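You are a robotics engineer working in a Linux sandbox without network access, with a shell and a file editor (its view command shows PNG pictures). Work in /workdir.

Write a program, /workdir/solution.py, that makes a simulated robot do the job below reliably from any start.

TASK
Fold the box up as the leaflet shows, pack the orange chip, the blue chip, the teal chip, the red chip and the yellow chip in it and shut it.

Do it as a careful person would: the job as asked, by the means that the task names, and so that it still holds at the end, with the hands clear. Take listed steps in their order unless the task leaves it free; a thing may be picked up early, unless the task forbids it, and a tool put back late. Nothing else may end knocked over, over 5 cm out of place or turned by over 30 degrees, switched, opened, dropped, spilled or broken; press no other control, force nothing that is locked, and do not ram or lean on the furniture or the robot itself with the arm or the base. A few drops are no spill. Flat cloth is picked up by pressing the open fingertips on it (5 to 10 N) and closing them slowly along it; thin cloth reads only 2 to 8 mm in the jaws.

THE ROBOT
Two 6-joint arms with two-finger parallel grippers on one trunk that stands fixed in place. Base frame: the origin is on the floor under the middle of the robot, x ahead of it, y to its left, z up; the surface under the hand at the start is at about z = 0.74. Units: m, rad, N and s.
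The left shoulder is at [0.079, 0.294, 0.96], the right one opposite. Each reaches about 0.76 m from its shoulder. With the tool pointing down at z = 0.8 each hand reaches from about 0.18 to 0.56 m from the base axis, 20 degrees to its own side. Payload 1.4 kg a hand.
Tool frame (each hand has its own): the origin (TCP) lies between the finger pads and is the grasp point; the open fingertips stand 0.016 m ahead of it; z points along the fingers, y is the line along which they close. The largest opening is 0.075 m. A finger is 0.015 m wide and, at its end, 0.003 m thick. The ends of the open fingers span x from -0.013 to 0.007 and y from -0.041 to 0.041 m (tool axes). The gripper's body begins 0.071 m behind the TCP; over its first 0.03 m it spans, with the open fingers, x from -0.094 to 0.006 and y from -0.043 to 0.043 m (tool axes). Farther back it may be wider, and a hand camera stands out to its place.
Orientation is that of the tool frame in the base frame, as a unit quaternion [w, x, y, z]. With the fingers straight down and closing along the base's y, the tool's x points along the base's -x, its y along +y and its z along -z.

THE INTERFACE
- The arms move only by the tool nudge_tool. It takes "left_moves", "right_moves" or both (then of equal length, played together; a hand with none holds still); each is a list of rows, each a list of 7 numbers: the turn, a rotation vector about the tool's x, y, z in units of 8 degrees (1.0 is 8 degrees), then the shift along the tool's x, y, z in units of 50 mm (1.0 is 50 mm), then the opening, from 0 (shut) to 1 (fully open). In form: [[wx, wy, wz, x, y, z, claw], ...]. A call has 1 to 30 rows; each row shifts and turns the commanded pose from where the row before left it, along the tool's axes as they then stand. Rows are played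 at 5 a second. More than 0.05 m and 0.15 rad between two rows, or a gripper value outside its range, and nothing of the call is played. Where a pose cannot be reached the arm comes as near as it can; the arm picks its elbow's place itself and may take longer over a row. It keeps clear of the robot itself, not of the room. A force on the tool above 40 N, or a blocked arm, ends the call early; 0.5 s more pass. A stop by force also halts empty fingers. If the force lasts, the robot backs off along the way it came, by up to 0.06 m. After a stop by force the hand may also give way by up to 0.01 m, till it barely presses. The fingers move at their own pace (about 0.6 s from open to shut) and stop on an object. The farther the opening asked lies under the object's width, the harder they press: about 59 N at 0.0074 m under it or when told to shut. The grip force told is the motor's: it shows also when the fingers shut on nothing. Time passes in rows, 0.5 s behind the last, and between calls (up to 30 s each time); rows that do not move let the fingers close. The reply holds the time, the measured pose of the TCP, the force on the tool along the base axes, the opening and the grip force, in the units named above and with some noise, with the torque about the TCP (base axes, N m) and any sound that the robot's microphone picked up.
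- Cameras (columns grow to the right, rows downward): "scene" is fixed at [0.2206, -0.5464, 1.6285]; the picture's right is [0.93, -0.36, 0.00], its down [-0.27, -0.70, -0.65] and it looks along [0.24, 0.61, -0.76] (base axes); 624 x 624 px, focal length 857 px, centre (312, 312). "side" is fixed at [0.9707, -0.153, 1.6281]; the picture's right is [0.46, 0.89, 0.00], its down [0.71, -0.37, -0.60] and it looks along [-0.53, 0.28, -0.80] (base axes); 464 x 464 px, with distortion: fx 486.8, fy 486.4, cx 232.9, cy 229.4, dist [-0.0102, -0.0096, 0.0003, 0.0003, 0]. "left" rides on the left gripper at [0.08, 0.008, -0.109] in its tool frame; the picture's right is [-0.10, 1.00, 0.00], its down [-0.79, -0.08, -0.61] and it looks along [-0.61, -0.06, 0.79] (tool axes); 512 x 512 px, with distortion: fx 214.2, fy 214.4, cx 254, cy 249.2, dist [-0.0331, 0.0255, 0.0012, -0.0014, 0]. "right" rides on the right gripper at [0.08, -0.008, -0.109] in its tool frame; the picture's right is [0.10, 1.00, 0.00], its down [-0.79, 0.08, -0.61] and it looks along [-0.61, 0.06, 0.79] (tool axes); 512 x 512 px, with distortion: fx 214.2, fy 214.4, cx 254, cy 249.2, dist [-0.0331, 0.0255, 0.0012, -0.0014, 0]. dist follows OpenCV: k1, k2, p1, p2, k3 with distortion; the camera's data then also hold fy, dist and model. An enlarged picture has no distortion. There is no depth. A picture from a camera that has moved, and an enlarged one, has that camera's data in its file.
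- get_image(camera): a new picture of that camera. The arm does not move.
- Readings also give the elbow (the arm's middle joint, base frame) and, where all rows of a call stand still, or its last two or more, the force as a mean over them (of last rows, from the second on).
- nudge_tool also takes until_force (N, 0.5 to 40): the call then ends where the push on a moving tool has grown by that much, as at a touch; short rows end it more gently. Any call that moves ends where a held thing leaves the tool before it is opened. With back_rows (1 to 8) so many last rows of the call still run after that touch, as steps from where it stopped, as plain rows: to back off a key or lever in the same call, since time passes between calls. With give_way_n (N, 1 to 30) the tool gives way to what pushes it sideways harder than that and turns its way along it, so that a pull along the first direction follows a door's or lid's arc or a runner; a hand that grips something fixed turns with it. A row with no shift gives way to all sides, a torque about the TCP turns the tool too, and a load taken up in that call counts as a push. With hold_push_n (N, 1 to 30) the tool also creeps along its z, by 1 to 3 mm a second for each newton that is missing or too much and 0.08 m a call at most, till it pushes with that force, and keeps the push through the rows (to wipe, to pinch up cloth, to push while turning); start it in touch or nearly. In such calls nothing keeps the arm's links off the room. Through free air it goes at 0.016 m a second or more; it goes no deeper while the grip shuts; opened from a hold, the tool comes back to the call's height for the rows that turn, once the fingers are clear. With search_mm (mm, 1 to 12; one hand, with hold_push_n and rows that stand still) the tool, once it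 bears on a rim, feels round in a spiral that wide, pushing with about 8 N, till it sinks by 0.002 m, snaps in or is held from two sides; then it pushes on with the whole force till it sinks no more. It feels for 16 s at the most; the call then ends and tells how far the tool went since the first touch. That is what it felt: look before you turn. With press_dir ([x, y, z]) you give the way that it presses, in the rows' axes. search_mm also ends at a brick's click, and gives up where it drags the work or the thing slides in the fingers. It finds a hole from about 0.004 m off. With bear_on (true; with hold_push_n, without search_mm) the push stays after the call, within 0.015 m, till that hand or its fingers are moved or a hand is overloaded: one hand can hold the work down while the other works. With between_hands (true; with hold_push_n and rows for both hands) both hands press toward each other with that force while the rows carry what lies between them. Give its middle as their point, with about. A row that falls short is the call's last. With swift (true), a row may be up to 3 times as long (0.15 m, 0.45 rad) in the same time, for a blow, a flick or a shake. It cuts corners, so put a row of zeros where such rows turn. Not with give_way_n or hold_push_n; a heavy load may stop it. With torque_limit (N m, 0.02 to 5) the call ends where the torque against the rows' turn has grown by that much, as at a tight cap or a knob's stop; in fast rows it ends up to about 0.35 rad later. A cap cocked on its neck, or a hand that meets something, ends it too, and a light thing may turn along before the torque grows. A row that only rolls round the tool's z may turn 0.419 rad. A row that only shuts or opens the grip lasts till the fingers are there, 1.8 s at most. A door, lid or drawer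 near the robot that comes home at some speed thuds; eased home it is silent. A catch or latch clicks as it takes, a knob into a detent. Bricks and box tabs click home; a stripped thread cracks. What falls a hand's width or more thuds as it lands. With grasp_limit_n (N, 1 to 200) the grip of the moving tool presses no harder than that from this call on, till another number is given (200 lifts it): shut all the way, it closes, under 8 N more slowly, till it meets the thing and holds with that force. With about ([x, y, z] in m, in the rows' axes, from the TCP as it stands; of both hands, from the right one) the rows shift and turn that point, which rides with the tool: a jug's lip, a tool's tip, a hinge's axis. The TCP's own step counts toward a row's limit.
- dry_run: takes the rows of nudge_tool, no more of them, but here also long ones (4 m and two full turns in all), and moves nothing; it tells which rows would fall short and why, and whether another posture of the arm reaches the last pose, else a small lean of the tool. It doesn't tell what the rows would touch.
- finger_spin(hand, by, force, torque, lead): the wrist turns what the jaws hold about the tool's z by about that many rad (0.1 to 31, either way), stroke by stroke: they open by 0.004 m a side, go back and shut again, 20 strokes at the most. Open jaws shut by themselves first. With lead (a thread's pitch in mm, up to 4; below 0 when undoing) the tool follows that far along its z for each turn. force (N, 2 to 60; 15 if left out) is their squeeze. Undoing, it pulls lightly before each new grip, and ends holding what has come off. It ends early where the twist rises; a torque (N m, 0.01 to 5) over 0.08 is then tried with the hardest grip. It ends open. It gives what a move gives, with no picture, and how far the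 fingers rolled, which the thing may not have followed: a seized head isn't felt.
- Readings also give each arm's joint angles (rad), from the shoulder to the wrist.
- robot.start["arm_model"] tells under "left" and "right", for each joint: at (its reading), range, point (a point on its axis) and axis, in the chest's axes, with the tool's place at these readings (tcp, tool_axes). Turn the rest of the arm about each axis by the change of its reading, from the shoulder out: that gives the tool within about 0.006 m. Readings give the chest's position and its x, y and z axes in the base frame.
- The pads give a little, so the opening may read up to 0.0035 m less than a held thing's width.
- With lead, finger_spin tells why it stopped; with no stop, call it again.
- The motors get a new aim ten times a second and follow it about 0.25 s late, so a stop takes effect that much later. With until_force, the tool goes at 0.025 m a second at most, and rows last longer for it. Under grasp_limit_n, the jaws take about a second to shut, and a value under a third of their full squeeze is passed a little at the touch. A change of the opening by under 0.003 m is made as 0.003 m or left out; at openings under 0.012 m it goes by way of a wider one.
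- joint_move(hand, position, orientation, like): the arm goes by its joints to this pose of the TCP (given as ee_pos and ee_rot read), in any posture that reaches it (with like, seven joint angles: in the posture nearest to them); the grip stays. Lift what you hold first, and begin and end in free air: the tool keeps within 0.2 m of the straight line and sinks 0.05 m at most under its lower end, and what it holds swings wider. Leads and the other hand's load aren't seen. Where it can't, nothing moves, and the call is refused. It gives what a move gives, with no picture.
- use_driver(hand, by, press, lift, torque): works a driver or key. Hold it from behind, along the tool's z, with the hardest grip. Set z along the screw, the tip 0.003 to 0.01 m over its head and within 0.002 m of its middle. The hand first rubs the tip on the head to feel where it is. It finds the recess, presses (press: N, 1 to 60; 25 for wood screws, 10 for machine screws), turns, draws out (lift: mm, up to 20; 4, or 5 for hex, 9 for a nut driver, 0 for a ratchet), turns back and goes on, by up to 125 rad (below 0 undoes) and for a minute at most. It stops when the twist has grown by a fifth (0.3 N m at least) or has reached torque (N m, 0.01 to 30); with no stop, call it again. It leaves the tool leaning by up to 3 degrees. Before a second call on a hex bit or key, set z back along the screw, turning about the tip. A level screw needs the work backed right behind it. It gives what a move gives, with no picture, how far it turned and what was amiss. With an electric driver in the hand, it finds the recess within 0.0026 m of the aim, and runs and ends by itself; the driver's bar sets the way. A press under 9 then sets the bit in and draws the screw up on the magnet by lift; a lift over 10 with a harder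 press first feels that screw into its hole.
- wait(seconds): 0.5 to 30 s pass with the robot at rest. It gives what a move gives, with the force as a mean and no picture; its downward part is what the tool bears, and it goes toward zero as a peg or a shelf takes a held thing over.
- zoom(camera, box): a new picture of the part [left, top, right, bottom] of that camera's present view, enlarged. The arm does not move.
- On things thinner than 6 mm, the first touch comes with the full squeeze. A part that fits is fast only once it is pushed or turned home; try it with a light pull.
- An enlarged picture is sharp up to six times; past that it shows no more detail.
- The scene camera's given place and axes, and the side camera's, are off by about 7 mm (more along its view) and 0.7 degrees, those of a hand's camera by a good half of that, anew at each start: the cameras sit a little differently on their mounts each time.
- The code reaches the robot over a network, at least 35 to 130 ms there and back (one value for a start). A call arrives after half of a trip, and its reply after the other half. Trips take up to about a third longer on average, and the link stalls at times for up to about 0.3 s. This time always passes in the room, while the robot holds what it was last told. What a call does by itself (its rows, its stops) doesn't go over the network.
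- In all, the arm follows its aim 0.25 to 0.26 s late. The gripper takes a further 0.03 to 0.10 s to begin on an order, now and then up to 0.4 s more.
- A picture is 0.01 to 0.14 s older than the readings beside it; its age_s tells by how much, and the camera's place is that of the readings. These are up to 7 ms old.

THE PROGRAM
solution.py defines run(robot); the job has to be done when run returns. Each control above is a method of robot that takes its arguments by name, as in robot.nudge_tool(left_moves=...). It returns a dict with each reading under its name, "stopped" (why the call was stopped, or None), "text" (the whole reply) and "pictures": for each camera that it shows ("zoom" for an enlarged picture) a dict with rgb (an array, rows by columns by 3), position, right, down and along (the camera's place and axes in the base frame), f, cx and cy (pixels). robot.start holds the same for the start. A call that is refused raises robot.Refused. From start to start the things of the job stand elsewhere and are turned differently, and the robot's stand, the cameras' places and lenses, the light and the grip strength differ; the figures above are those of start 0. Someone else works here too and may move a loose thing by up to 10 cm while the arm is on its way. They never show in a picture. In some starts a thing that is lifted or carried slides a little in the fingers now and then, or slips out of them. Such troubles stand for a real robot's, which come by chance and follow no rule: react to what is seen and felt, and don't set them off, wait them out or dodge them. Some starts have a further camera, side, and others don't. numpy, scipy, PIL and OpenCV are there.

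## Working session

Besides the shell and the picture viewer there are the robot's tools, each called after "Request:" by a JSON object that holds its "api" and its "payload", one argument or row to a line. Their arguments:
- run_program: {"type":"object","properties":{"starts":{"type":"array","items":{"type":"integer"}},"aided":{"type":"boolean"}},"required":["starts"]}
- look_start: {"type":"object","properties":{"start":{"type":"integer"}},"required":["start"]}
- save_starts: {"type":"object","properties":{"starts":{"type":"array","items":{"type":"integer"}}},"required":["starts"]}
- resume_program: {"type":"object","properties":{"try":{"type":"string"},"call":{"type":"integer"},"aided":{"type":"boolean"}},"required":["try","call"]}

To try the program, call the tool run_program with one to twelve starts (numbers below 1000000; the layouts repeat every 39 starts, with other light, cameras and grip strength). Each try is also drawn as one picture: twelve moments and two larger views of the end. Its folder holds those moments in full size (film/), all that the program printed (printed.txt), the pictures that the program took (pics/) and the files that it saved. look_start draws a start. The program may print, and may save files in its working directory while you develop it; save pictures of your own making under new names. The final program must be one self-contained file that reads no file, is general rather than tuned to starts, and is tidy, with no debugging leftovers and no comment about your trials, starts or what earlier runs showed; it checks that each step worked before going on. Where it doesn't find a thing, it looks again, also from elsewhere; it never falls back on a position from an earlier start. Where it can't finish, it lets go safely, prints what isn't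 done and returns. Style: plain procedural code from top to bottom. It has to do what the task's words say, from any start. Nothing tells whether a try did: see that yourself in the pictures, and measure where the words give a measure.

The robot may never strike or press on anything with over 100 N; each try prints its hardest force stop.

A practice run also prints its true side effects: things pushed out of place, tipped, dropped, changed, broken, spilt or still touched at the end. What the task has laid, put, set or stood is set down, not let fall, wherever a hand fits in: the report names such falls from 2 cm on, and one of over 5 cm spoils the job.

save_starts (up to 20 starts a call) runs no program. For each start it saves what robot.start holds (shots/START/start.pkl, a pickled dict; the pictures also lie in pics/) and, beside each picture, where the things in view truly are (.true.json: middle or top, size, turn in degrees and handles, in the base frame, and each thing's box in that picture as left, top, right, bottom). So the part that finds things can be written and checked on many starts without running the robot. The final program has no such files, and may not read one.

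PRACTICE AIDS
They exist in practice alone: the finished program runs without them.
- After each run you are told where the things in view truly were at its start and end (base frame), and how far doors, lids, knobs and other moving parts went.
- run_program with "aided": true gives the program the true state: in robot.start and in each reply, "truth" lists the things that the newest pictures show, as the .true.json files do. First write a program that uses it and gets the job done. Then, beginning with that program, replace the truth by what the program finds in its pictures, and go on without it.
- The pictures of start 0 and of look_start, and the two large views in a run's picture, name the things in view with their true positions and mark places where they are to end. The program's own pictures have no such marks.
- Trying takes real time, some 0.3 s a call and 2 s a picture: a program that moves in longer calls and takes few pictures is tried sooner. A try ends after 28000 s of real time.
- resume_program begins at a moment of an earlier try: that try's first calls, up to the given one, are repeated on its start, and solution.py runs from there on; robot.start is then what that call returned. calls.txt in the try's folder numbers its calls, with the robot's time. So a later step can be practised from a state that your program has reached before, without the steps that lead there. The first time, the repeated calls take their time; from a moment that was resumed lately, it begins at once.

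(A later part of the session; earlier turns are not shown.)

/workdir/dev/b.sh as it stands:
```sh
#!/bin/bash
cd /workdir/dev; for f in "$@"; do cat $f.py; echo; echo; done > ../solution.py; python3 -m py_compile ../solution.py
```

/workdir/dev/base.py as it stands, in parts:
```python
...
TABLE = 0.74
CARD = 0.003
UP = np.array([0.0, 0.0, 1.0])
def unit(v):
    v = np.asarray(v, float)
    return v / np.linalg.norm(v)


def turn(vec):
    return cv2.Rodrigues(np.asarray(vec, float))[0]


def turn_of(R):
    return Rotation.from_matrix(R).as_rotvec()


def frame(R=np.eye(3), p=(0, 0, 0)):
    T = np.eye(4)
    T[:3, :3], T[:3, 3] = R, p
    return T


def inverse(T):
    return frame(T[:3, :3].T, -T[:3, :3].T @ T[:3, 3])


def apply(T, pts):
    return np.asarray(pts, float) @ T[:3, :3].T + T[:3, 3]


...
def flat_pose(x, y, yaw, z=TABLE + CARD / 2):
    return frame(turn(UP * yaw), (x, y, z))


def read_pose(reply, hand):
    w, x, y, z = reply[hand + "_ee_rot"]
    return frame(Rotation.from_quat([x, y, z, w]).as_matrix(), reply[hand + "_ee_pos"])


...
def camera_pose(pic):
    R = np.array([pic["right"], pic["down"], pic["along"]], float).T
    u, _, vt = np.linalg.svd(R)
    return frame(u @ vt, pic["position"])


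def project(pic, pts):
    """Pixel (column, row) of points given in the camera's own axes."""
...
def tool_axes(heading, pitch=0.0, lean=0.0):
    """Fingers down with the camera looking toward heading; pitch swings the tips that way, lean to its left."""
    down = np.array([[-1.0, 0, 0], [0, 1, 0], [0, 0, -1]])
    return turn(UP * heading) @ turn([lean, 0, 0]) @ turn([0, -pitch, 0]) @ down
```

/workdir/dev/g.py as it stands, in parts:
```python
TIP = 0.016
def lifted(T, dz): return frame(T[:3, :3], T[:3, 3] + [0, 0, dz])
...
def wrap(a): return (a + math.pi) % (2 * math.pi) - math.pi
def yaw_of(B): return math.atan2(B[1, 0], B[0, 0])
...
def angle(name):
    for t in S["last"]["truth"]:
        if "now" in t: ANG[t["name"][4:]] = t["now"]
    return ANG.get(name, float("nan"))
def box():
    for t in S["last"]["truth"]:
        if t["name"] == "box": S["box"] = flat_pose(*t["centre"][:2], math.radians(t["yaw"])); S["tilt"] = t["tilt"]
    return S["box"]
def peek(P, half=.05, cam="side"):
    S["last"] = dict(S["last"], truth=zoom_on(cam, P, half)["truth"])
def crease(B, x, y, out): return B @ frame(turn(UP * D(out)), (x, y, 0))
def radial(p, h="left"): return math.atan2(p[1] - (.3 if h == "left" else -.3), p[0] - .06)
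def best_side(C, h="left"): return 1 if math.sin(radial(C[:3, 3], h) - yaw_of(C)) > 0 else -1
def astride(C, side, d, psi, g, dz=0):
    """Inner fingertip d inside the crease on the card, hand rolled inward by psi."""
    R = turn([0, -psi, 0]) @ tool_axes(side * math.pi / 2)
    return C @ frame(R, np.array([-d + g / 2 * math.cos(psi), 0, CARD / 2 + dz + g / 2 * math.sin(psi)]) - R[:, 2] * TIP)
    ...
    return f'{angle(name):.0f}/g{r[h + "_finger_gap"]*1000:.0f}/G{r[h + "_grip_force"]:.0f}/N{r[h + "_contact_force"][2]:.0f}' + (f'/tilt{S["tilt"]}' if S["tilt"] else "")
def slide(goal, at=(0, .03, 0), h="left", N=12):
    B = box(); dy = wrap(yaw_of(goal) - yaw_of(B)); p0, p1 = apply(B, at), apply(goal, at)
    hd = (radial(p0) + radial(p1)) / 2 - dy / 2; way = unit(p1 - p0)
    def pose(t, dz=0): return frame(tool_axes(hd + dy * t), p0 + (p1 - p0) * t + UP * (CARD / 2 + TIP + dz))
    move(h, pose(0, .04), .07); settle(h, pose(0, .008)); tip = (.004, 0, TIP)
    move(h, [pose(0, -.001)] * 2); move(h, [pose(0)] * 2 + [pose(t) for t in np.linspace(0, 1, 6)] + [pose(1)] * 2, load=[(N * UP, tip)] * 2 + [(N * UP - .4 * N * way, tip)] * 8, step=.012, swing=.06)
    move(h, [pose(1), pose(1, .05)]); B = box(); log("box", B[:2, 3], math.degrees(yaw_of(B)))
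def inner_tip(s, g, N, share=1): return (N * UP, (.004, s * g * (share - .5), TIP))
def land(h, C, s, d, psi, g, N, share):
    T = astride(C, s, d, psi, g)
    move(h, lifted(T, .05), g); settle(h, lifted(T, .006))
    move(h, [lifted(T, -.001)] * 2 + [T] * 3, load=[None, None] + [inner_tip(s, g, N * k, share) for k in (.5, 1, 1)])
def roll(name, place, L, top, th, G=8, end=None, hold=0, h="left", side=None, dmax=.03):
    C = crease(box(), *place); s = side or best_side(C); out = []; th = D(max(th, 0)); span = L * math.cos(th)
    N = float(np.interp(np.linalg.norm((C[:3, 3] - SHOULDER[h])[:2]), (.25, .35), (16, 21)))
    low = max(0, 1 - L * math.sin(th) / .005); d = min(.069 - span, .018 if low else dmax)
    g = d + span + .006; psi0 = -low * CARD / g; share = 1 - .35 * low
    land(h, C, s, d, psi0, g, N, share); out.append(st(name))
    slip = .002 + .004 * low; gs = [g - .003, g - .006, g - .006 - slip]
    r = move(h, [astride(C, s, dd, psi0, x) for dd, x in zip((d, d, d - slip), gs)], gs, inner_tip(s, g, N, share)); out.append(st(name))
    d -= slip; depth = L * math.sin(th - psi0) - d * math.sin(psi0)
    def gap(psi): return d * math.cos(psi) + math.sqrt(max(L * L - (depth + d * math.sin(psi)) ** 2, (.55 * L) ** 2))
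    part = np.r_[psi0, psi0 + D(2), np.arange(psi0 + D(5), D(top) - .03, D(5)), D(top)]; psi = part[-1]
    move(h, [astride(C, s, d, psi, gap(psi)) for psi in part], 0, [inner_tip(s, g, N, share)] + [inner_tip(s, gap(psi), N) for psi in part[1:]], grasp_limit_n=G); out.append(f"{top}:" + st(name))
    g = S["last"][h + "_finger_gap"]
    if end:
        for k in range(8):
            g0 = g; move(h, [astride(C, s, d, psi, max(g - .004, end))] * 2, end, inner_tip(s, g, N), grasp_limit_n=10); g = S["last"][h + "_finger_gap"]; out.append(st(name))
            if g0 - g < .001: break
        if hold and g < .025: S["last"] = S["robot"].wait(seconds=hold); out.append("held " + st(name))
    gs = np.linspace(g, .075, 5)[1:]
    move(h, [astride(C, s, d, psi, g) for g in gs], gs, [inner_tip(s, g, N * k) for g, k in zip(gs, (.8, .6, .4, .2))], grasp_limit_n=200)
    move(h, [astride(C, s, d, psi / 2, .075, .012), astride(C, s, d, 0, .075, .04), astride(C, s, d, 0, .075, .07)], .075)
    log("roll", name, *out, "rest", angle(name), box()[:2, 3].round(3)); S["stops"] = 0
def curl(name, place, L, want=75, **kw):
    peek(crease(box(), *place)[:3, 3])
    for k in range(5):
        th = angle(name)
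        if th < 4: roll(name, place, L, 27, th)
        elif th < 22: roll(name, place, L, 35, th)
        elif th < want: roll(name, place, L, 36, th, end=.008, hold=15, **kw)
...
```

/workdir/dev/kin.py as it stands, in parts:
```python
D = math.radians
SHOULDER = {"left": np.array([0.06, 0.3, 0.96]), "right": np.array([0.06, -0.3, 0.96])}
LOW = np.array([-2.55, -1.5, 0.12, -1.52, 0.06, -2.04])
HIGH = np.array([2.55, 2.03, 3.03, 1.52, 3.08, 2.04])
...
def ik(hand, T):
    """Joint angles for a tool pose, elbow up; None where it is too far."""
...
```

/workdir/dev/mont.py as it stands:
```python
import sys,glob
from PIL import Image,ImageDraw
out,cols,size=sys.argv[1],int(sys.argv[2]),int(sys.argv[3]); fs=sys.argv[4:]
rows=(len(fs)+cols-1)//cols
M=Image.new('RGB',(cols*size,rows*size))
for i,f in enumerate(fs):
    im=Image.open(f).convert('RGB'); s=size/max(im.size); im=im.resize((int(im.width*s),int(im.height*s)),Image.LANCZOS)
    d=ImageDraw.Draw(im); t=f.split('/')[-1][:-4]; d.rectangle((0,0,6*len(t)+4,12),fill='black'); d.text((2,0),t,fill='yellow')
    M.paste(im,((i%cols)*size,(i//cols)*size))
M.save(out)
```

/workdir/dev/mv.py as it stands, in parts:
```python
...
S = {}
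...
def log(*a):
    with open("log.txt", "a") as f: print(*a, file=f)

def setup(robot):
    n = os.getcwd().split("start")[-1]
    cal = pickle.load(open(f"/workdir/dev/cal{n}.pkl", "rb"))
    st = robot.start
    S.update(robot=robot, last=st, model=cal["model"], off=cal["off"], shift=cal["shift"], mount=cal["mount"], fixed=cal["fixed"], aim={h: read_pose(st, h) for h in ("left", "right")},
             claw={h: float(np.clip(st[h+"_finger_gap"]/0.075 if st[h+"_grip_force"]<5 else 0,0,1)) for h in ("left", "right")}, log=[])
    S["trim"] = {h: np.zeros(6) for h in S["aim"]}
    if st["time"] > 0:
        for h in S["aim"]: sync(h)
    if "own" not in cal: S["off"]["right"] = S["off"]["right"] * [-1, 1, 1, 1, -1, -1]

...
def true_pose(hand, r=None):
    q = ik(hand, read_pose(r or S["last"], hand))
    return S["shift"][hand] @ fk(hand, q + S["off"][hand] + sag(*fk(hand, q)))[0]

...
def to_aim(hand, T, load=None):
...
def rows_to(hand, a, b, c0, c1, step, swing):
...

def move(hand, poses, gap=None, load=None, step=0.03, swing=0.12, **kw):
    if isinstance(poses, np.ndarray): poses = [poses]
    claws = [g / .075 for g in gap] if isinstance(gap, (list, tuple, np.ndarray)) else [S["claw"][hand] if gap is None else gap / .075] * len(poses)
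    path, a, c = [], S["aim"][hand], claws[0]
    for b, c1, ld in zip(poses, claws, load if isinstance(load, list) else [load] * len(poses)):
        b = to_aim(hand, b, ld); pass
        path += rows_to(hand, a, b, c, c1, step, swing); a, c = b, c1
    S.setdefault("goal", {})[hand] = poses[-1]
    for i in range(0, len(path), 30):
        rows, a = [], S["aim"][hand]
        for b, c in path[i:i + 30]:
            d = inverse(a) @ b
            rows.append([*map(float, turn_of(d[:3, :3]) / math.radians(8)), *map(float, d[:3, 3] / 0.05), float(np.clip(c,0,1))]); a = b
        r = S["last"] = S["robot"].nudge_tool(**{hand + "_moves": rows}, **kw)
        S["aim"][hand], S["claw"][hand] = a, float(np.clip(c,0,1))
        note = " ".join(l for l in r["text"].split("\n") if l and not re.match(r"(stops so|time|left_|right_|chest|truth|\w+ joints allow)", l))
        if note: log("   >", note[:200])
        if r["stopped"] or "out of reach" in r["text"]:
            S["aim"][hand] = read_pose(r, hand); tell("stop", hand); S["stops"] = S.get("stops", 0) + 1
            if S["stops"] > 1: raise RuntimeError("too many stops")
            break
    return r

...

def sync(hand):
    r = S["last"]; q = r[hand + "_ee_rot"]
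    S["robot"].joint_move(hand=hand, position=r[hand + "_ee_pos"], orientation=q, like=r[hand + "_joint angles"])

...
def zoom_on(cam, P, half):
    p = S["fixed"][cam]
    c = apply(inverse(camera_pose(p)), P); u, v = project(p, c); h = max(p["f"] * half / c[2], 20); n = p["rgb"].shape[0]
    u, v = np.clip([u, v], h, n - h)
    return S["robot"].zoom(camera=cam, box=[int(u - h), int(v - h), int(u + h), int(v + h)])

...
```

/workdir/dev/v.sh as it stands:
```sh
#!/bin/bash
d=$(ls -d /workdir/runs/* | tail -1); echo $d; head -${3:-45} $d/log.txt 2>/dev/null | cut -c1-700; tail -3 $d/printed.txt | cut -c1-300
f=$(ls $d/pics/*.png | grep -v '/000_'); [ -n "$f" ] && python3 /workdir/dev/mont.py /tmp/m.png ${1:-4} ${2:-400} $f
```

View /workdir/start0/pics/000_scene.png

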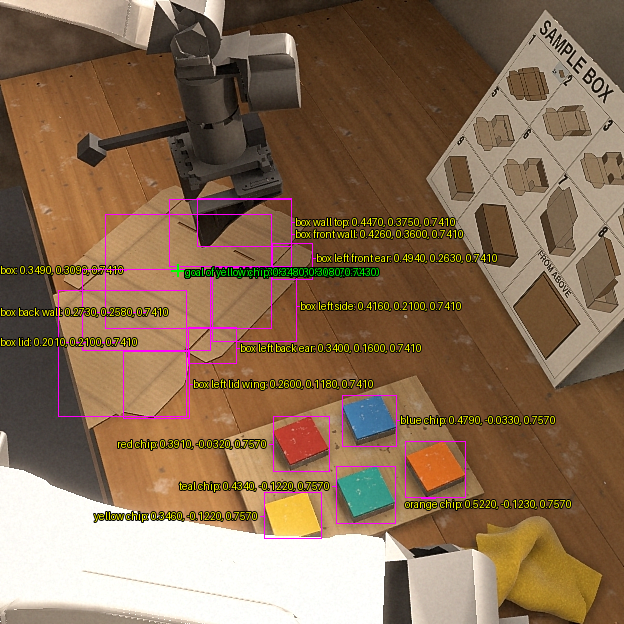

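```bash
cd /workdir/dev; cat > /tmp/t.py <<'E'
import pickle
for f in 'base kin'.split(): exec(open(f'/workdir/dev/{f}.py').read())
from PIL import Image
out=[]
for n in (12,37):
    st=pickle.load(open(f'/workdir/shots/{n}/start.pkl','rb')); cal=pickle.load(open(f'cal{n}.pkl','rb'))
    for h in ('left','right'):
        p=st['pictures'][h]; M0=inverse(read_pose(st,h))@camera_pose(p); M=cal['mount'][h]
        print(n,h,(M[:3,3]-M0[:3,3])*1000,np.degrees(turn_of(M[:3,:3]@M0[:3,:3].T)),np.degrees(cal['off'][h]).round(1),cal['shift'][h][:3,3])
        x0,y0,w=170,230,170;k=4
        im=cv2.resize(p['rgb'][y0:y0+w,x0:x0+w],None,fx=k,fy=k,interpolation=cv2.INTER_CUBIC)
        im=(255*(im/255)**.6).astype(np.uint8)
        for MM,c in((M0,(255,0,0)),(M,(0,255,0))):
            for s in(1,-1):
                for x in(.007,-.003):
                    u=project(p,apply(inverse(MM),[x,s*.0375,.016])); cv2.circle(im,(int((u[0]-x0+.5)*k),int((u[1]-y0+.5)*k)),3,c,-1)
        out.append(im)
Image.fromarray(np.vstack([np.hstack(out[:2]),np.hstack(out[2:])])).resize((1100,1100)).save('/tmp/m.png')
E
python3 /tmp/t.py
```

```text
12 left [ 0.93117091 -0.92204752 -2.77400452] [ 0.01581914 -0.07290098  0.07159789] [-0.5 -0.5 -0.3 -1.9 -2.6 -2.4] [-0.00349263  0.00355391  0.        ]
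12 right [-3.60344592  2.78378384  0.21706958] [-0.36733226 -0.17865217 -0.03212534] [ 0.1 -0.1 -0.2 -1.3  2.6  0.1] [-0.00370009  0.00658285  0.        ]
37 left [-1.98462583  0.20528823  1.44843687] [-0.08217754 -0.21025481  0.04968563] [ 0.4 -0.4  0.1  1.5  1.2 -2.8] [0.00956268 0.00176358 0.        ]
37 right [1.78472644 0.93519362 1.68900212] [-0.37683471  0.06940068  0.02069009] [-1.  -0.3 -0.2 -1.2 -1.1  1.2] [-0.00597193  0.00179758  0.        ]
```

View /tmp/m.png

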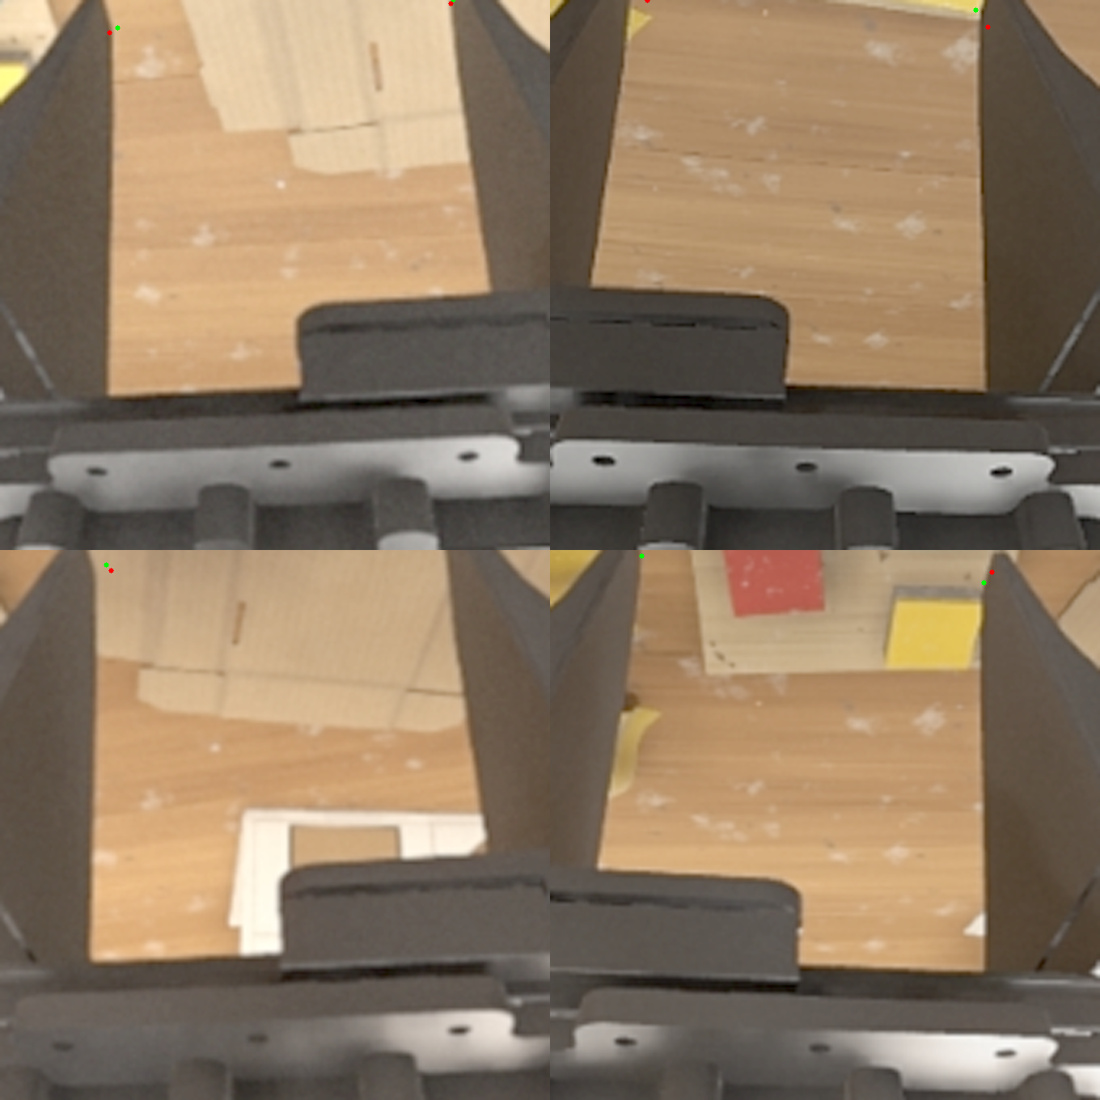

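```bash
cd /workdir/dev; sed -i 's/x0,y0,w=170,230,170;k=4/x0,y0,w=175,195,160;k=5/; s/im=(255\*(im\/255)\*\*.6).astype(np.uint8)/im=(255*(im[:330]\/255)**.6).astype(np.uint8)/; s/.resize((1100,1100))//' /tmp/t.py; python3 /tmp/t.py >/dev/null
```

```text
(no output)
```

View /tmp/m.png

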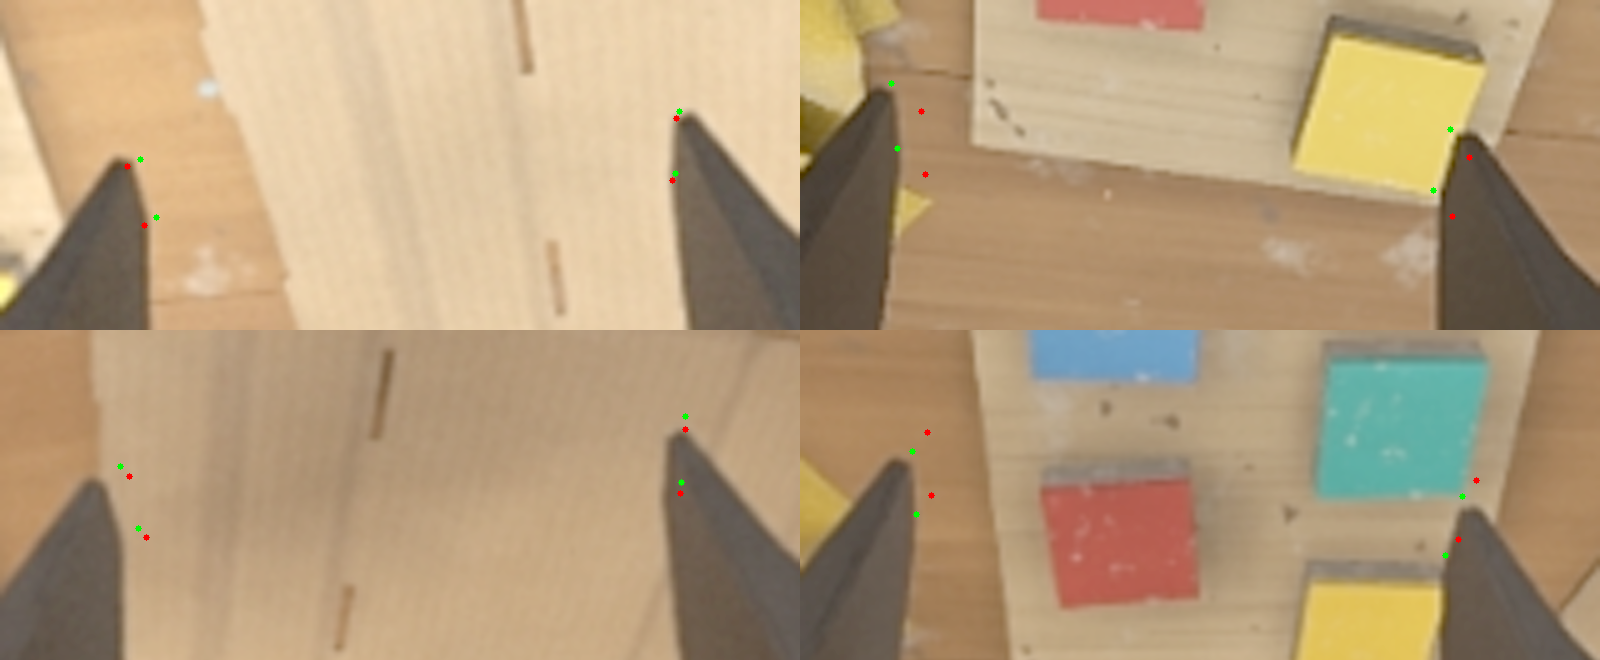

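```bash
cd /workdir; head -60 runs/035_start12/log.txt | cut -c1-330; wc -l runs/035_start12/calls.txt; sed -n '1,3p;60,75p' runs/035_start12/calls.txt | cut -c1-200
```

```text
trim [-0.    0.18  0.31 -0.56  0.28 -0.49]
box [0.442 0.25 ] 9.0
trim [-0.11  0.16  0.11 -0.64  0.29  0.17]
roll left side 0/g70/G0/N22 0/g59/G7/N21 27:37/g54/G8/N24 rest 12.8 [0.44 0.25]
trim [ 0.07  0.01  0.38 -0.67  0.09 -0.47]
roll left side 13/g74/G0/N23 13/g67/G0/N21 35:64/g53/G5/N20 rest 28.2 [0.442 0.25 ]
trim [ 0.23  0.04  0.43 -0.75  0.52  0.51]
   > stopped in row 1 (left hand): the force on the tool passed its limit at 40 N (the readings are from after the stop); the commanded pose is now the measured one
stop 54.5s err [-22.3  -3.  -12.4] [  6. -36.  -0.] F [-2. -1.  5.] gap 63.2 3.8 stopped in row 1 (left hand): the force on the tool passed its limit at 40 N (the readings are from after the stop); the commanded pose is now the measured one Lside=29 box [0.441, 0.25, 0.741] 9 tilt 0
roll left side 28/g75/G0/N22 28/g68/G0/N21 36:29/g63/G4/N5 88/g40/G3/N18 102/g26/G0/N17 128/g6/G4/N13 125/g7/G0/N15 held 125/g7/G0/N16 rest 72.0 [0.444 0.251]
trim [-0.06 -0.15 -0.04 -0.7   0.16 -0.61]
roll left side 72/g50/G0/N22 72/g41/G0/N21 36:134/g14/G3/N12 134/g8/G5/N12 134/g8/G5/N14 held 134/g8/G5/N14 rest 79.9 [0.443 0.252]
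trim [ 0.06 -0.26  0.14 -0.67  0.31  0.42]
box [0.356 0.25 ] 8.0
trim [ 0.21 -0.21  0.16 -0.77 -0.18 -0.49]
roll right side 0/g70/G0/N24 2/g61/G20/N24 27:42/g57/G5/N26 rest 16.0 [0.357 0.25 ]
trim [-0.09 -0.02 -0.22 -1.   -0.12  0.46]
roll right side -0/g75/G0/N24 0/g68/G5/N24 35:7/g31/G0/N20 rest 7.3 [0.365 0.248]
trim [ 0.08 -0.   -0.45 -0.16 -0.13 -0.14]
roll right side 7/g74/G0/N24 10/g70/G14/N23 35:63/g58/G6/N23 rest 28.1 [0.366 0.248]
trim [ 0.12 -0.01  0.2  -1.35 -0.29  0.04]
roll right side 0/g75/G0/N27 0/g68/G3/N27 36:10/g23/G0/N21 10/g8/G0/N18 10/g7/G0/N22 held 10/g7/G0/N20 rest 10.4 [0.371 0.246]
trim [ 0.01  0.1  -0.46 -0.75 -0.23 -0.48]
   > stopped in row 2 (left hand): the force on the tool passed its limit at 40 N (the readings are from after the stop); the commanded pose is now the measured one
stop 216.4s err [ 2.5  0.6 -1.8] [ 0. -0.  0.] F [-1.  1.  4.] gap 69.3 1.8 stopped in row 2 (left hand): the force on the tool passed its limit at 40 N (the readings are from after the stop); the commanded pose is now the measured one Rbackear=1 Rfrontear=1 frontwall=1 Rlidwing=1 Lside=79 box [0.378, 0.245, 0.741] 9 tilt 0
roll right side 0/g75/G0/N27 -0/g69/G2/N4 35:10/g22/G0/N18 rest 10.2 [0.381 0.245]
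99 runs/035_start12/calls.txt
1 2.3 s nudge_tool
2 3.5 s nudge_tool
3 4.3 s nudge_tool
60 138.2 s nudge_tool
61 139.7 s nudge_tool
62 141.5 s nudge_tool
63 142.4 s nudge_tool
64 143.7 s nudge_tool
65 144.5 s nudge_tool
66 146.1 s nudge_tool
67 147.4 s nudge_tool
68 154.7 s nudge_tool
69 156.2 s nudge_tool
70 158.4 s nudge_tool
71 159.3 s nudge_tool
72 160.5 s nudge_tool
73 161.4 s nudge_tool
74 163.0 s nudge_tool
75 164.3 s nudge_tool
```

```bash
cd /workdir/dev
cat > /tmp/t.py <<'E'
import pickle,json,glob
for f in 'base kin'.split(): exec(open(f'/workdir/dev/{f}.py').read())
names=set(); im=np.full((1000,1600,3),255,np.uint8)
def px(p): return (int(800-p[1]*900),int(950-p[0]*900))
for n in range(39):
    T={}
    for f in glob.glob(f'/workdir/shots/{n}/pics/*.true.json'):
        d=json.load(open(f)); d=d if isinstance(d,list) else d.get('things',d)
        for t in d: T[t['name']]=t
    names|=set(T)
    if n==0: print({k:v for k,v in T.items() if not k.startswith('box ') and 'chip' not in k or 'board' in k})
    for k,t in T.items():
        if k.startswith('box '): continue
        c=np.array(t.get('centre',t.get('top')))[:2]; s=np.array(t.get('size',[.01,.01]))[:2]; R=turn(UP*D(t.get('yaw',0)))[:2,:2]
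        col=(0,160,0) if 'board' in k else (0,0,255) if 'leaf' in k else (200,200,0) if 'cloth' in k else (255,0,0) if k=='box' else None
        if k=='box': cv2.circle(im,px(c),4,col,-1); cv2.line(im,px(c),px(c+R@[0,.05]),col)
        elif col: cv2.polylines(im,[np.array([px(c+R@(s/2*q)) for q in ([1,1],[1,-1],[-1,-1],[-1,1])])],True,col)
for v in np.arange(-.8,1,.1):
    cv2.line(im,px((0,v)),px((1,v)),(220,220,220)); cv2.line(im,px((v,-.8)),px((v,.8)),(220,220,220)); cv2.putText(im,f'{v:.1f}',px((0,v)),0,.5,(0,0,0)); cv2.putText(im,f'{v:.1f}',px((v,.85)),0,.5,(0,0,0))
for s in(1,-1):
    for r in(.25,.47,.62): cv2.circle(im,px((.06,s*.3)),int(r*900),(150,150,150))
print(names); cv2.imwrite('/tmp/m.png',cv2.resize(im[...,::-1],None,fx=.75,fy=.75,interpolation=cv2.INTER_AREA))
E
python3 /tmp/t.py | cut -c1-1500
```

```text
{'box': {'name': 'box', 'centre': [0.349, 0.309, 0.741], 'size': [0.193, 0.138, 0.003], 'yaw': 124.0, 'tilt': 0, 'foot_top_z': [0.74, 0.743], 'box': [250, -14, 437, 206]}, 'blue work shorts': {'name': 'blue work shorts', 'centre': [0.349, -0.569, 0.773], 'corners': [[0.256, -0.495, 0.774], [0.311, -0.718, 0.742], [0.43, -0.693, 0.743], [0.404, -0.464, 0.741]], 'top_z': 0.855, 'own_corners': [[0.303, -0.559, 0.741], [0.312, -0.688, 0.741], [0.417, -0.687, 0.746], [0.442, -0.539, 0.742]], 'lies_open': 0.18, 'neck': [0.369, -0.645, 0.741]}}
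{'blue work shorts', 'box right front ear', 'chip board', 'box back wall', 'yellow chip', 'box left lid wing', 'box lid flap', 'box lid', 'red chip', 'box', 'box wall top', 'box left front ear', 'box right side', 'yellow cloth', 'orange chip', 'box right lid wing', 'box left side', 'box left back ear', 'teal chip', 'box front wall', 'blue chip', 'box inner wall', 'box right back ear', 'box inside'}
```

View /tmp/m.png

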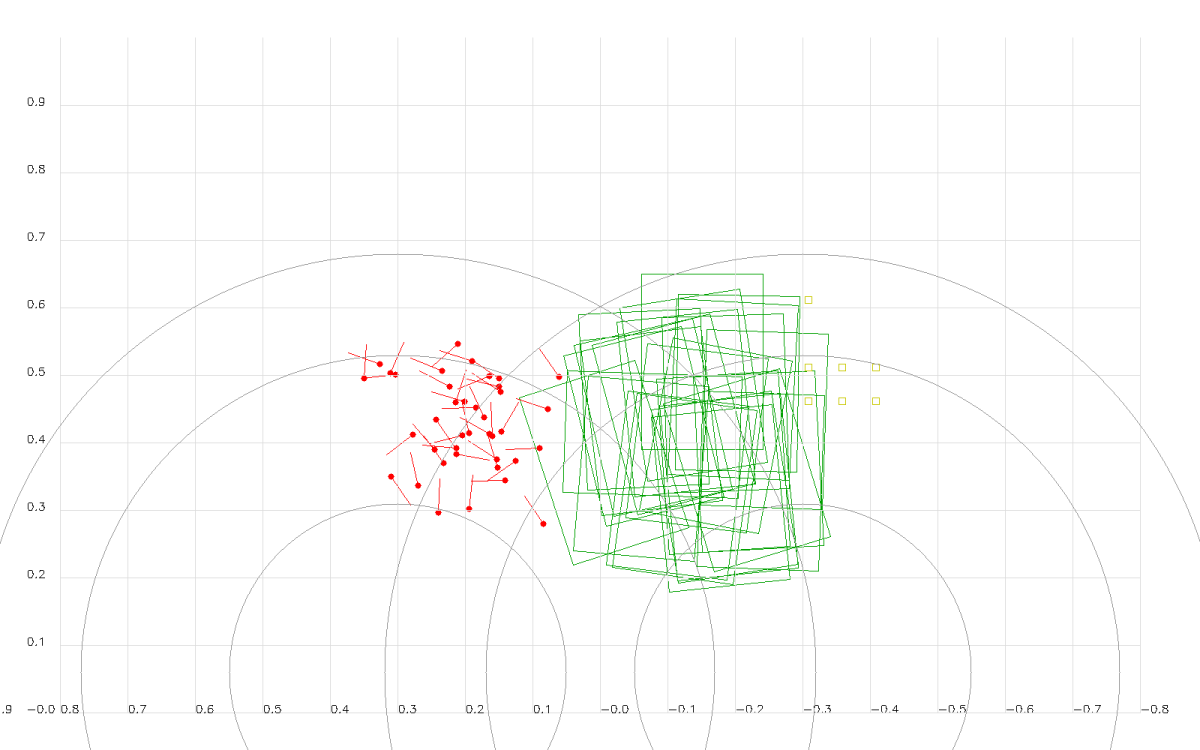

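```bash
cd /workdir/dev; cp mv.py mv3.py; cp g.py g3.py
python3 - <<'E'
s=open('mv.py').read()
a=s.index('def move('); b=s.index('def sync(')
s=s[:a]+'''class Blocked(Exception):
    """A move ended early."""

def move(hand, poses, gap=None, load=None, step=0.03, swing=0.12, **kw):
    if isinstance(poses, np.ndarray): poses = [poses]
    claws = [g / .075 for g in gap] if isinstance(gap, (list, tuple, np.ndarray)) else [S["claw"][hand] if gap is None else gap / .075] * len(poses)
    path, a, c = [], S["aim"][hand], claws[0]
    for b, c1, ld in zip(poses, claws, load if isinstance(load, list) else [load] * len(poses)):
        b = to_aim(hand, b, ld)
        path += rows_to(hand, a, b, c, c1, step, swing); a, c = b, c1
    S.setdefault("goal", {})[hand] = poses[-1]
    for i in range(0, len(path), 30):
        rows, a = [], S["aim"][hand]
        for b, c in path[i:i + 30]:
            d = inverse(a) @ b
            rows.append([*map(float, turn_of(d[:3, :3]) / math.radians(8)), *map(float, d[:3, 3] / 0.05), float(np.clip(c,0,1))]); a = b
        r = S["last"] = S["robot"].nudge_tool(**{hand + "_moves": rows}, **kw)
        S["aim"][hand], S["claw"][hand] = a, float(np.clip(c,0,1))
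        note = " ".join(l for l in r["text"].split("\\n") if l and not re.match(r"(stops so|time|left_|right_|chest|truth|\\w+ joints allow)", l))
        if note: log("   >", note[:160])
        if r["stopped"] or "out of reach" in r["text"]:
            S["aim"][hand] = read_pose(r, hand); S["claw"][hand] = min(r[hand + "_finger_gap"] / .075, 1); S["stops"] = S.get("stops", 0) + 1
            if S["stops"] > 6: raise RuntimeError("too many stops")
            raise Blocked(r["stopped"])
    return r

def settle(hand, T, gap=None):
    """Go to T in free air and trim away what the joints' friction leaves of the error."""
    S["trim"][hand] = S["bias"][hand]; r = move(hand, [T] * 2, gap)
    S["trim"][hand] = e = np.clip(ik(hand, S["aim"][hand]) - ik(hand, read_pose(r, hand)), -.03, .03)
    S["bias"][hand] = .7 * S["bias"][hand] + .3 * e

'''+s[b:]
s=s.replace('''S["trim"] = {h: np.zeros(6) for h in S["aim"]}''','''S["trim"] = {h: np.zeros(6) for h in S["aim"]}; S["bias"] = {h: np.zeros(6) for h in S["aim"]}''')
open('mv.py','w').write(s)
s=open('g.py').read()
a=s.index('def slide(')
s=s[:a]+'''def slide(goal, at=(0, .03, 0), h="left", N=12):
    B = box(); p0, p1 = apply(B, at), apply(goal, at)
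    hd = (radial(p0) + radial(p1)) / 2; way = unit(p1 - p0)
    def pose(t, dz=0): return frame(tool_axes(hd), p0 + (p1 - p0) * t + UP * (CARD / 2 + TIP + dz))
    move(h, pose(0, .04), .07); settle(h, pose(0, .008)); tip = (.004, 0, TIP)
    move(h, [pose(0, -.001)] * 2); move(h, [pose(0)] * 2 + [pose(t) for t in np.linspace(0, 1, 6)] + [pose(1)] * 2, load=[(N * UP, tip)] * 2 + [(N * UP - .4 * N * way, tip)] * 8, step=.012, swing=.06)
    move(h, [pose(1), pose(1, .05)]); B = box(); log("box", B[:2, 3], math.degrees(yaw_of(B)))
def place_box(x, y, at=(0, .03, 0)):
    for k in range(3):
        B = box(); dp = np.array([x, y]) - B[:2, 3]
        if np.linalg.norm(dp) < .025: return
        slide(flat_pose(*(B[:2, 3] + 1.15 * dp), yaw_of(B)), at)
def inner_tip(s, g, N, share=1): return (N * UP, (.004, s * g * (share - .5), TIP))
def hover(h, T, g=None, height=.085):
    """Rise to the travelling height and go over T."""
    now = true_pose(h); z = TABLE + TIP + height
    move(h, [lifted(now, max(0, z - now[2, 3]))]); move(h, lifted(T, max(0, z - T[2, 3])), g)
def land(h, T, g, clear, load):
    hover(h, T, g); settle(h, lifted(T, clear))
    move(h, [lifted(T, clear / 2), lifted(T, -.001), lifted(T, -.001)] + [T] * 3, load=[None] * 3 + [(load[0] * k, load[1]) for k in (.5, 1, 1)])
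def retreat(h):
    move(h, true_pose(h), min(S["last"][h + "_finger_gap"] + .012, .075), grasp_limit_n=200); hover(h, true_pose(h))
def scoop(name, C, L, h="left", top=27, G=8, N=18):
    """First lift of a flat panel."""
    s = best_side(C); out = []; d = min(.067 - L, .018); g = d + L + .007; psi0 = -CARD / g
    land(h, astride(C, s, d, psi0, g), g, .01, inner_tip(s, g, N, .65)); out.append(st(name))
    gs = [g - .004, g - .007, g - .012]
    move(h, [astride(C, s, dd, psi0, x) for dd, x in zip((d, d, d - .005), gs)], gs, inner_tip(s, g, N, .65)); out.append(st(name))
    d = min(S["last"][h + "_finger_gap"] - L, d); depth = -(L + d) * math.sin(psi0)
    def gap(psi): return d * math.cos(psi) + math.sqrt(L * L - (depth + d * math.sin(psi)) ** 2)
    part = np.r_[psi0, psi0 + D(2), np.arange(psi0 + D(5), D(top) - .03, D(5)), D(top)]; psi = part[-1]
    move(h, [astride(C, s, d, psi, gap(psi)) for psi in part], 0, [inner_tip(s, g, N, .65)] + [inner_tip(s, gap(psi), N) for psi in part[1:]], grasp_limit_n=G); out.append(f"{top}:" + st(name))
    leave(h, C, s, d, psi, N); log("scoop", name, *out, "rest", angle(name), box()[:2, 3].round(3))
def leave(h, C, s, d, psi, N):
    gs = np.linspace(S["last"][h + "_finger_gap"], .075, 5)[1:]
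    move(h, [astride(C, s, d, psi, g) for g in gs] + [astride(C, s, d, psi / 2, .075, .008), astride(C, s, d, 0, .075, .03), astride(C, s, d, 0, .075, .085)], [*gs, .075, .075, .075],
         [inner_tip(s, g, N * k) for g, k in zip(gs, (.8, .6, .4, .2))] + [None] * 3, grasp_limit_n=200)
def roll(name, C, L, th, goal, h="left", top=35, N=15, hold=15, dmax=.03):
    s = best_side(C); out = []; th = D(th); span = L * math.cos(th) + .0015 * math.sin(th); depth = L * math.sin(th)
    d = min(.066 - max(span, 0), dmax); g = min(d + max(span, 0) + .014, .075)
    land(h, astride(C, s, d, 0, g), g, depth + .008, inner_tip(s, g, N)); out.append(st(name))
    def gap(psi): return d * math.cos(psi) + math.sqrt(max(L * L - (depth + d * math.sin(psi)) ** 2, (.6 * L) ** 2))
    gs = np.linspace(g, min(gap(0) - .003, g), 4)[1:]
    move(h, [astride(C, s, d, 0, max(x, gap(0))) for x in gs], gs, inner_tip(s, g, N), grasp_limit_n=9); out.append(st(name))
    part = np.linspace(0, D(top), 9); psi = part[-1]
    move(h, [astride(C, s, d, p, gap(p)) for p in part], [gap(p) - .004 for p in part], [inner_tip(s, gap(p), N) for p in part]); out.append(f"{top}:" + st(name))
    if depth + d * math.sin(psi) > .7 * L:
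        end = (d * math.sin(D(goal)) + .0025) / math.sin(D(goal) - psi); g = S["last"][h + "_finger_gap"]
        gs = np.r_[np.linspace(g, end, max(int((g - end) / .0032), 1) + 1)[1:], end]
        move(h, [astride(C, s, d, psi, x) for x in gs], gs, [inner_tip(s, x, N) for x in gs]); out.append(f"end{end*1000:.0f}:" + st(name))
        S["last"] = S["robot"].wait(seconds=hold); out.append("held " + st(name))
    leave(h, C, s, d, psi, N); log("roll", name, *out, "rest", angle(name), box()[:2, 3].round(3))
def curl(name, place, L, want, goal, bend=None, **kw):
    for k in range(6):
        C = crease(box(), *place); peek(C[:3, 3]); th = bend() if bend else angle(name)
        if th >= want: return
        try:
            if th < 5: scoop(name, C, L)
            else: roll(name, C, L, th, goal, **kw)
        except Blocked: retreat("left")
def feasible(h, T):
    q = ik(h, T)
    return -9 if q is None else min((q - LOW).min(), (HIGH - q).min())
def carry(x, y, yaw, h="left", sides=(1, -1)):
    B, goal = box(), flat_pose(x, y, D(yaw)); options = []
    for s in sides:
        name = "right side" if s > 0 else "left side"; peek(apply(B, (s * .1, 0, .02))); th = angle(name)
        if th < 60: continue
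        for k in (1, -1):
            G = frame(turn([0, s * (math.pi / 2 - D(th)), 0]), (s * .0965, 0, 0)) @ frame(tool_axes(k * math.pi / 2), (0, 0, .034))
            options.append((min(feasible(h, P @ G) - 3 * abs(np.linalg.norm(((P @ G)[:3, 3] - SHOULDER[h])[:2]) - .35) for P in (B, goal)), G))
    G = max(options, key=lambda o: o[0])[1]
    hover(h, B @ G, .04); settle(h, lifted(B @ G, .04)); move(h, B @ G); move(h, [B @ G] * 3, 0, grasp_limit_n=20)
    dy = wrap(D(yaw) - yaw_of(B)); n = max(2, int(abs(dy) / .2))
    path = [lifted(flat_pose(*(B[:2, 3] + (goal[:2, 3] - B[:2, 3]) * t), yaw_of(B) + dy * t) @ G, .004) for t in np.linspace(0, 1, n + 1)]
    move(h, path + [goal @ G] * 2, step=.015, swing=.08); g = S["last"][h + "_finger_gap"]
    move(h, [goal @ G] * 2, .04, grasp_limit_n=200); hover(h, goal @ G); B = box(); log("carried", g, B[:2, 3], round(math.degrees(yaw_of(B))))
def sweep(s, t, anchor, path, hold, h="left", N=13):
    name = ("right" if s > 0 else "left") + (" back" if t > 0 else " front") + " ear"; side = name.split()[0] + " side"
    B = box(); H = np.array([s * .0965, t * .0656, 0]); out = []
    def at(a, r): return apply(B, H + r * np.array([-s * math.sin(D(a)), t * math.cos(D(a)), 0]))
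    A = at(anchor, .063 if t < 0 else .057)
    def pose(a, r, psi=D(5), dz=0):
        v = at(a, r) - A; g = np.linalg.norm(v) / math.cos(psi)
        return astride(frame(turn(UP * math.atan2(v[1], v[0])), A), s * t, 0, psi, g, dz) @ frame(p=(-.007, 0, 0)), g
    peek(at(0, 0), .03)
    T, g = pose(*path[0], D(1.5)); land(h, T, g, .055, inner_tip(s * t, g, N)); out.append(st(name))
    pts = [(1 - u) * np.array(p) + u * np.array(q) for p, q in zip(path, path[1:]) for u in np.arange(0, 1, .2)] + [path[-1]] * 2
    Ts, gs = zip(*[pose(*p) for p in pts])
    move(h, Ts, gs, [inner_tip(s * t, g, N) for g in gs]); out.append(st(name) + f" side {angle(side):.0f}")
    S["last"] = S["robot"].wait(seconds=hold); out.append(st(name)); zoom_on("side", at(90, .02), .09)
    Ts, gs = zip(*[pose(*p) for p in pts[:-1][::-2]])
    move(h, Ts, gs, [inner_tip(s * t, g, N * .7) for g in gs]); hover(h, Ts[-1]); peek(at(0, 0), .05)
    log("sweep", name, *out, "rest", angle(name), angle(side), box()[:2, 3].round(3))
def ear(s, t):
    sweep(s, t, 62, [(-42, .025), (20, .014), (95, .02)], 2)
    sweep(s, t, 100, [(22, .026), (90, .022), (140, .03)], 12)
'''
open('g.py','w').write(s)
E
cat > e5.py <<'E'
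def run(robot):
    setup(robot); box()
    place_box(.345, .25); curl("right side", (.0965, 0, 0), .045, 72, 140)
    carry(.44, .30, -20); curl("left side", (-.0965, 0, 180), .045, 72, 140)
    carry(.40, .30, 25); ear(1, -1); ear(-1, -1)
    peek(box()[:3, 3], .15)
E
./b.sh base kin mv g e5
```

```text
(no output)
```

Request:
{"api": "run_program", "payload": {
  "starts": [12],
  "aided": true
}}

```text
start 12: the program crashed; ended at 98 s after 47 calls; force stops 0; side effects: sample box right side is still touched; picture: runs/036_start12/film.png
truly, at the start (base frame, m): box middle [0.392, 0.09, 0.741], turned 3.0 degrees; orange chip middle [0.257, -0.189, 0.757], turned -89.0 degrees; box inside top [0.392, 0.092, 0.743], turned 3.0 degrees; blue chip middle [0.297, -0.281, 0.757], turned -94.0 degrees; teal chip middle [0.345, -0.193, 0.757], turned -92.0 degrees; red chip middle [0.385, -0.284, 0.757], turned -88.0 degrees; yellow chip middle [0.433, -0.196, 0.757], turned -95.0 degrees; chip board middle [0.343, -0.238, 0.744], turned -92.0 degrees; box left front ear middle [0.278, -0.011, 0.741], turned to -0.0 degrees (shut 90.0, open 0.0); box left side middle [0.273, 0.083, 0.741], turned to 0.0 degrees (shut 90.0, open 0.0); box front wall middle [0.397, -0.002, 0.741], turned to -0.0 degrees (shut 90.0, open 0.0); box wall top middle [0.398, -0.028, 0.741], turned to -0.0 degrees (shut 90.0, open 0.0); box inner wall middle [0.4, -0.053, 0.741], turned to 0.0 degrees (shut 90.0, open 0.0); box left back ear middle [0.268, 0.174, 0.741], turned to 0.0 degrees (shut 90.0, open 0.0); yellow cloth middle [0.461, -0.409, 0.757], its own corners [[0.449, -0.427, 0.754], [0.337, -0.405, 0.749], [0.501, -0.349, 0.741], [0.576,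 -0.455, 0.741]], 28% lying open; box back wall middle [0.386, 0.182, 0.741], turned to -0.0 degrees (shut 90.0, open 0.0)
truly, at the end (base frame, m): box middle [0.337, 0.252, 0.742], turned 5.0 degrees; orange chip middle [0.257, -0.189, 0.757], turned -89.0 degrees; box inside top [0.337, 0.254, 0.743], turned 5.0 degrees; blue chip middle [0.297, -0.281, 0.757], turned -94.0 degrees; teal chip middle [0.345, -0.193, 0.757], turned -92.0 degrees; red chip middle [0.385, -0.284, 0.757], turned -88.0 degrees; yellow chip middle [0.433, -0.196, 0.757], turned -95.0 degrees; box right side middle [0.439, 0.26, 0.763], turned to 75.1 degrees (shut 90.0, open 0.0); box right back ear middle [0.431, 0.351, 0.763], turned to 0.5 degrees (shut 90.0, open 0.0); box right front ear middle [0.446, 0.166, 0.763], turned to 0.1 degrees (shut 90.0, open 0.0); box back wall middle [0.33, 0.344, 0.742], turned to -0.1 degrees (shut 90.0, open 0.0); box front wall middle [0.344, 0.161, 0.742], turned to 0.4 degrees (shut 90.0, open 0.0); box wall top middle [0.346, 0.135, 0.742], turned to -0.0 degrees (shut 90.0, open 0.0); box inner wall middle [0.348, 0.11, 0.742], turned to -0.0 degrees (shut 90.0, open 0.0); box right lid wing middle [0.431, 0.441, 0.742], turned to 0.4 degrees (shut 90.0, open 0.0); box lid middle [0.323, 0.43, 0.742], turned to 0.0 degrees (shut 90.0, open 0.0)
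truly, parts that move: box left front ear turns from 90 (shut) to 0 (open) degrees: -0 at the start, -0 to -0 on the way, -0 at the end; box left side turns from 90 (shut) to 0 (open) degrees: 0 at the start, 0 to 0.3 on the way, 0.3 at the end; box front wall turns from 90 (shut) to 0 (open) degrees: -0 at the start, -0 to 0.5 on the way, 0.4 at the end; box wall top turns from 90 (shut) to 0 (open) degrees: -0 at the start, -0 to -0 on the way, -0 at the end; box inner wall turns from 90 (shut) to 0 (open) degrees: 0 at the start, 0 to 0 on the way, -0 at the end; box left back ear turns from 90 (shut) to 0 (open) degrees: 0 at the start, 0 to 0.4 on the way, 0.4 at the end; box back wall turns from 90 (shut) to 0 (open) degrees: -0 at the start, -0.1 to 0.2 on the way, -0.1 at the end; box right side turns from 90 (shut) to 0 (open) degrees: 0 at the start, 0 to 127 on the way, 75.1 at the end
Traceback (most recent call last):
  File "solution.py", line 408, in run
    carry(.44, .30, -20); curl("left side", (-.0965, 0, 180), .045, 72, 140)
    ~~~~~^^^^^^^^^^^^^^^
  File "solution.py", line 381, in carry
    move(h, path + [goal @ G] * 2, step=.015, swing=.08); g = S["last"][h + "_finger_gap"]
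    ~~~~^^^^^^^^^^^^^^^^^^^^^^^^^^^^^^^^^^^^^^^^^^^^^^^^
  File "solution.py", line 223, in move
    b = to_aim(hand, b, ld)
  File "solution.py", line 198, in to_aim
    if q is None: raise RuntimeError(f"too far {hand} {T[:3, 3].round(3)}")
                  ^^^^^^^^^^^^^^^^^^^^^^^^^^^^^^^^^^^^^^^^^^^^^^^^^^^^^^^^^
RuntimeError: too far left [0.539 0.264 0.778]
```

```bash
cd /workdir; dev/v.sh 6 260
```

```text
/workdir/runs/036_start12
box [0.343 0.253] 5.0
scoop right side 0/g70/G0/N22 1/g59/G9/N21 27:6/g38/G0/N16 rest 6.0 [0.343 0.253]
roll right side 6/g75/G0/N19 7/g68/G10/N19 35:20/g54/G0/N14 rest 20.0 [0.34  0.253]
roll right side 20/g74/G0/N20 22/g66/G6/N19 35:76/g50/G1/N12 rest 36.0 [0.338 0.252]
roll right side 36/g75/G0/N19 48/g63/G3/N18 35:98/g48/G0/N24 end22:127/g23/G0/N15 held 127/g23/G0/N15 rest 75.3 [0.34  0.252]
    if q is None: raise RuntimeError(f"too far {hand} {T[:3, 3].round(3)}")
                  ^^^^^^^^^^^^^^^^^^^^^^^^^^^^^^^^^^^^^^^^^^^^^^^^^^^^^^^^^
RuntimeError: too far left [0.539 0.264 0.778]
```

```bash
cd /workdir/dev; cat > /tmp/t.py <<'E'
import pickle
for f in 'base kin'.split(): exec(open(f'/workdir/dev/{f}.py').read())
from PIL import Image
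X,Y=np.meshgrid(np.linspace(1.0,0.05,190),np.linspace(.9,-.3,240),indexing='ij'); P=np.dstack([X,Y,X*0+.74]); out=[]
for n in range(39):
    st=pickle.load(open(f'/workdir/shots/{n}/start.pkl','rb')); im=np.zeros((190,240,3),np.uint8)
    for c in ('right','side','scene','left'):
        if c not in st['pictures']: continue
        p=st['pictures'][c]; q=apply(inverse(camera_pose(p)),P); uv=project(p,q).astype(np.float32); h=p['rgb'].shape[0]
        ok=(q[...,2]>.05)&(uv.min(2)>0)&(uv[...,0]<h)&(uv[...,1]<(h if c in('scene','side') else 225))
        im[ok]=cv2.remap(p['rgb'],uv[...,0],uv[...,1],1)[ok]
    cv2.rectangle(im,(30,70),(165,146),(0,255,255),1); cv2.putText(im,str(n),(3,14),0,.5,(255,255,0),2); out.append(im)
out.append(out[0]*0)
Image.fromarray(np.vstack([np.hstack(out[i*8:i*8+8]) for i in range(5)])).save('/tmp/m.png')
E
python3 /tmp/t.py
```

```text
(no output)
```

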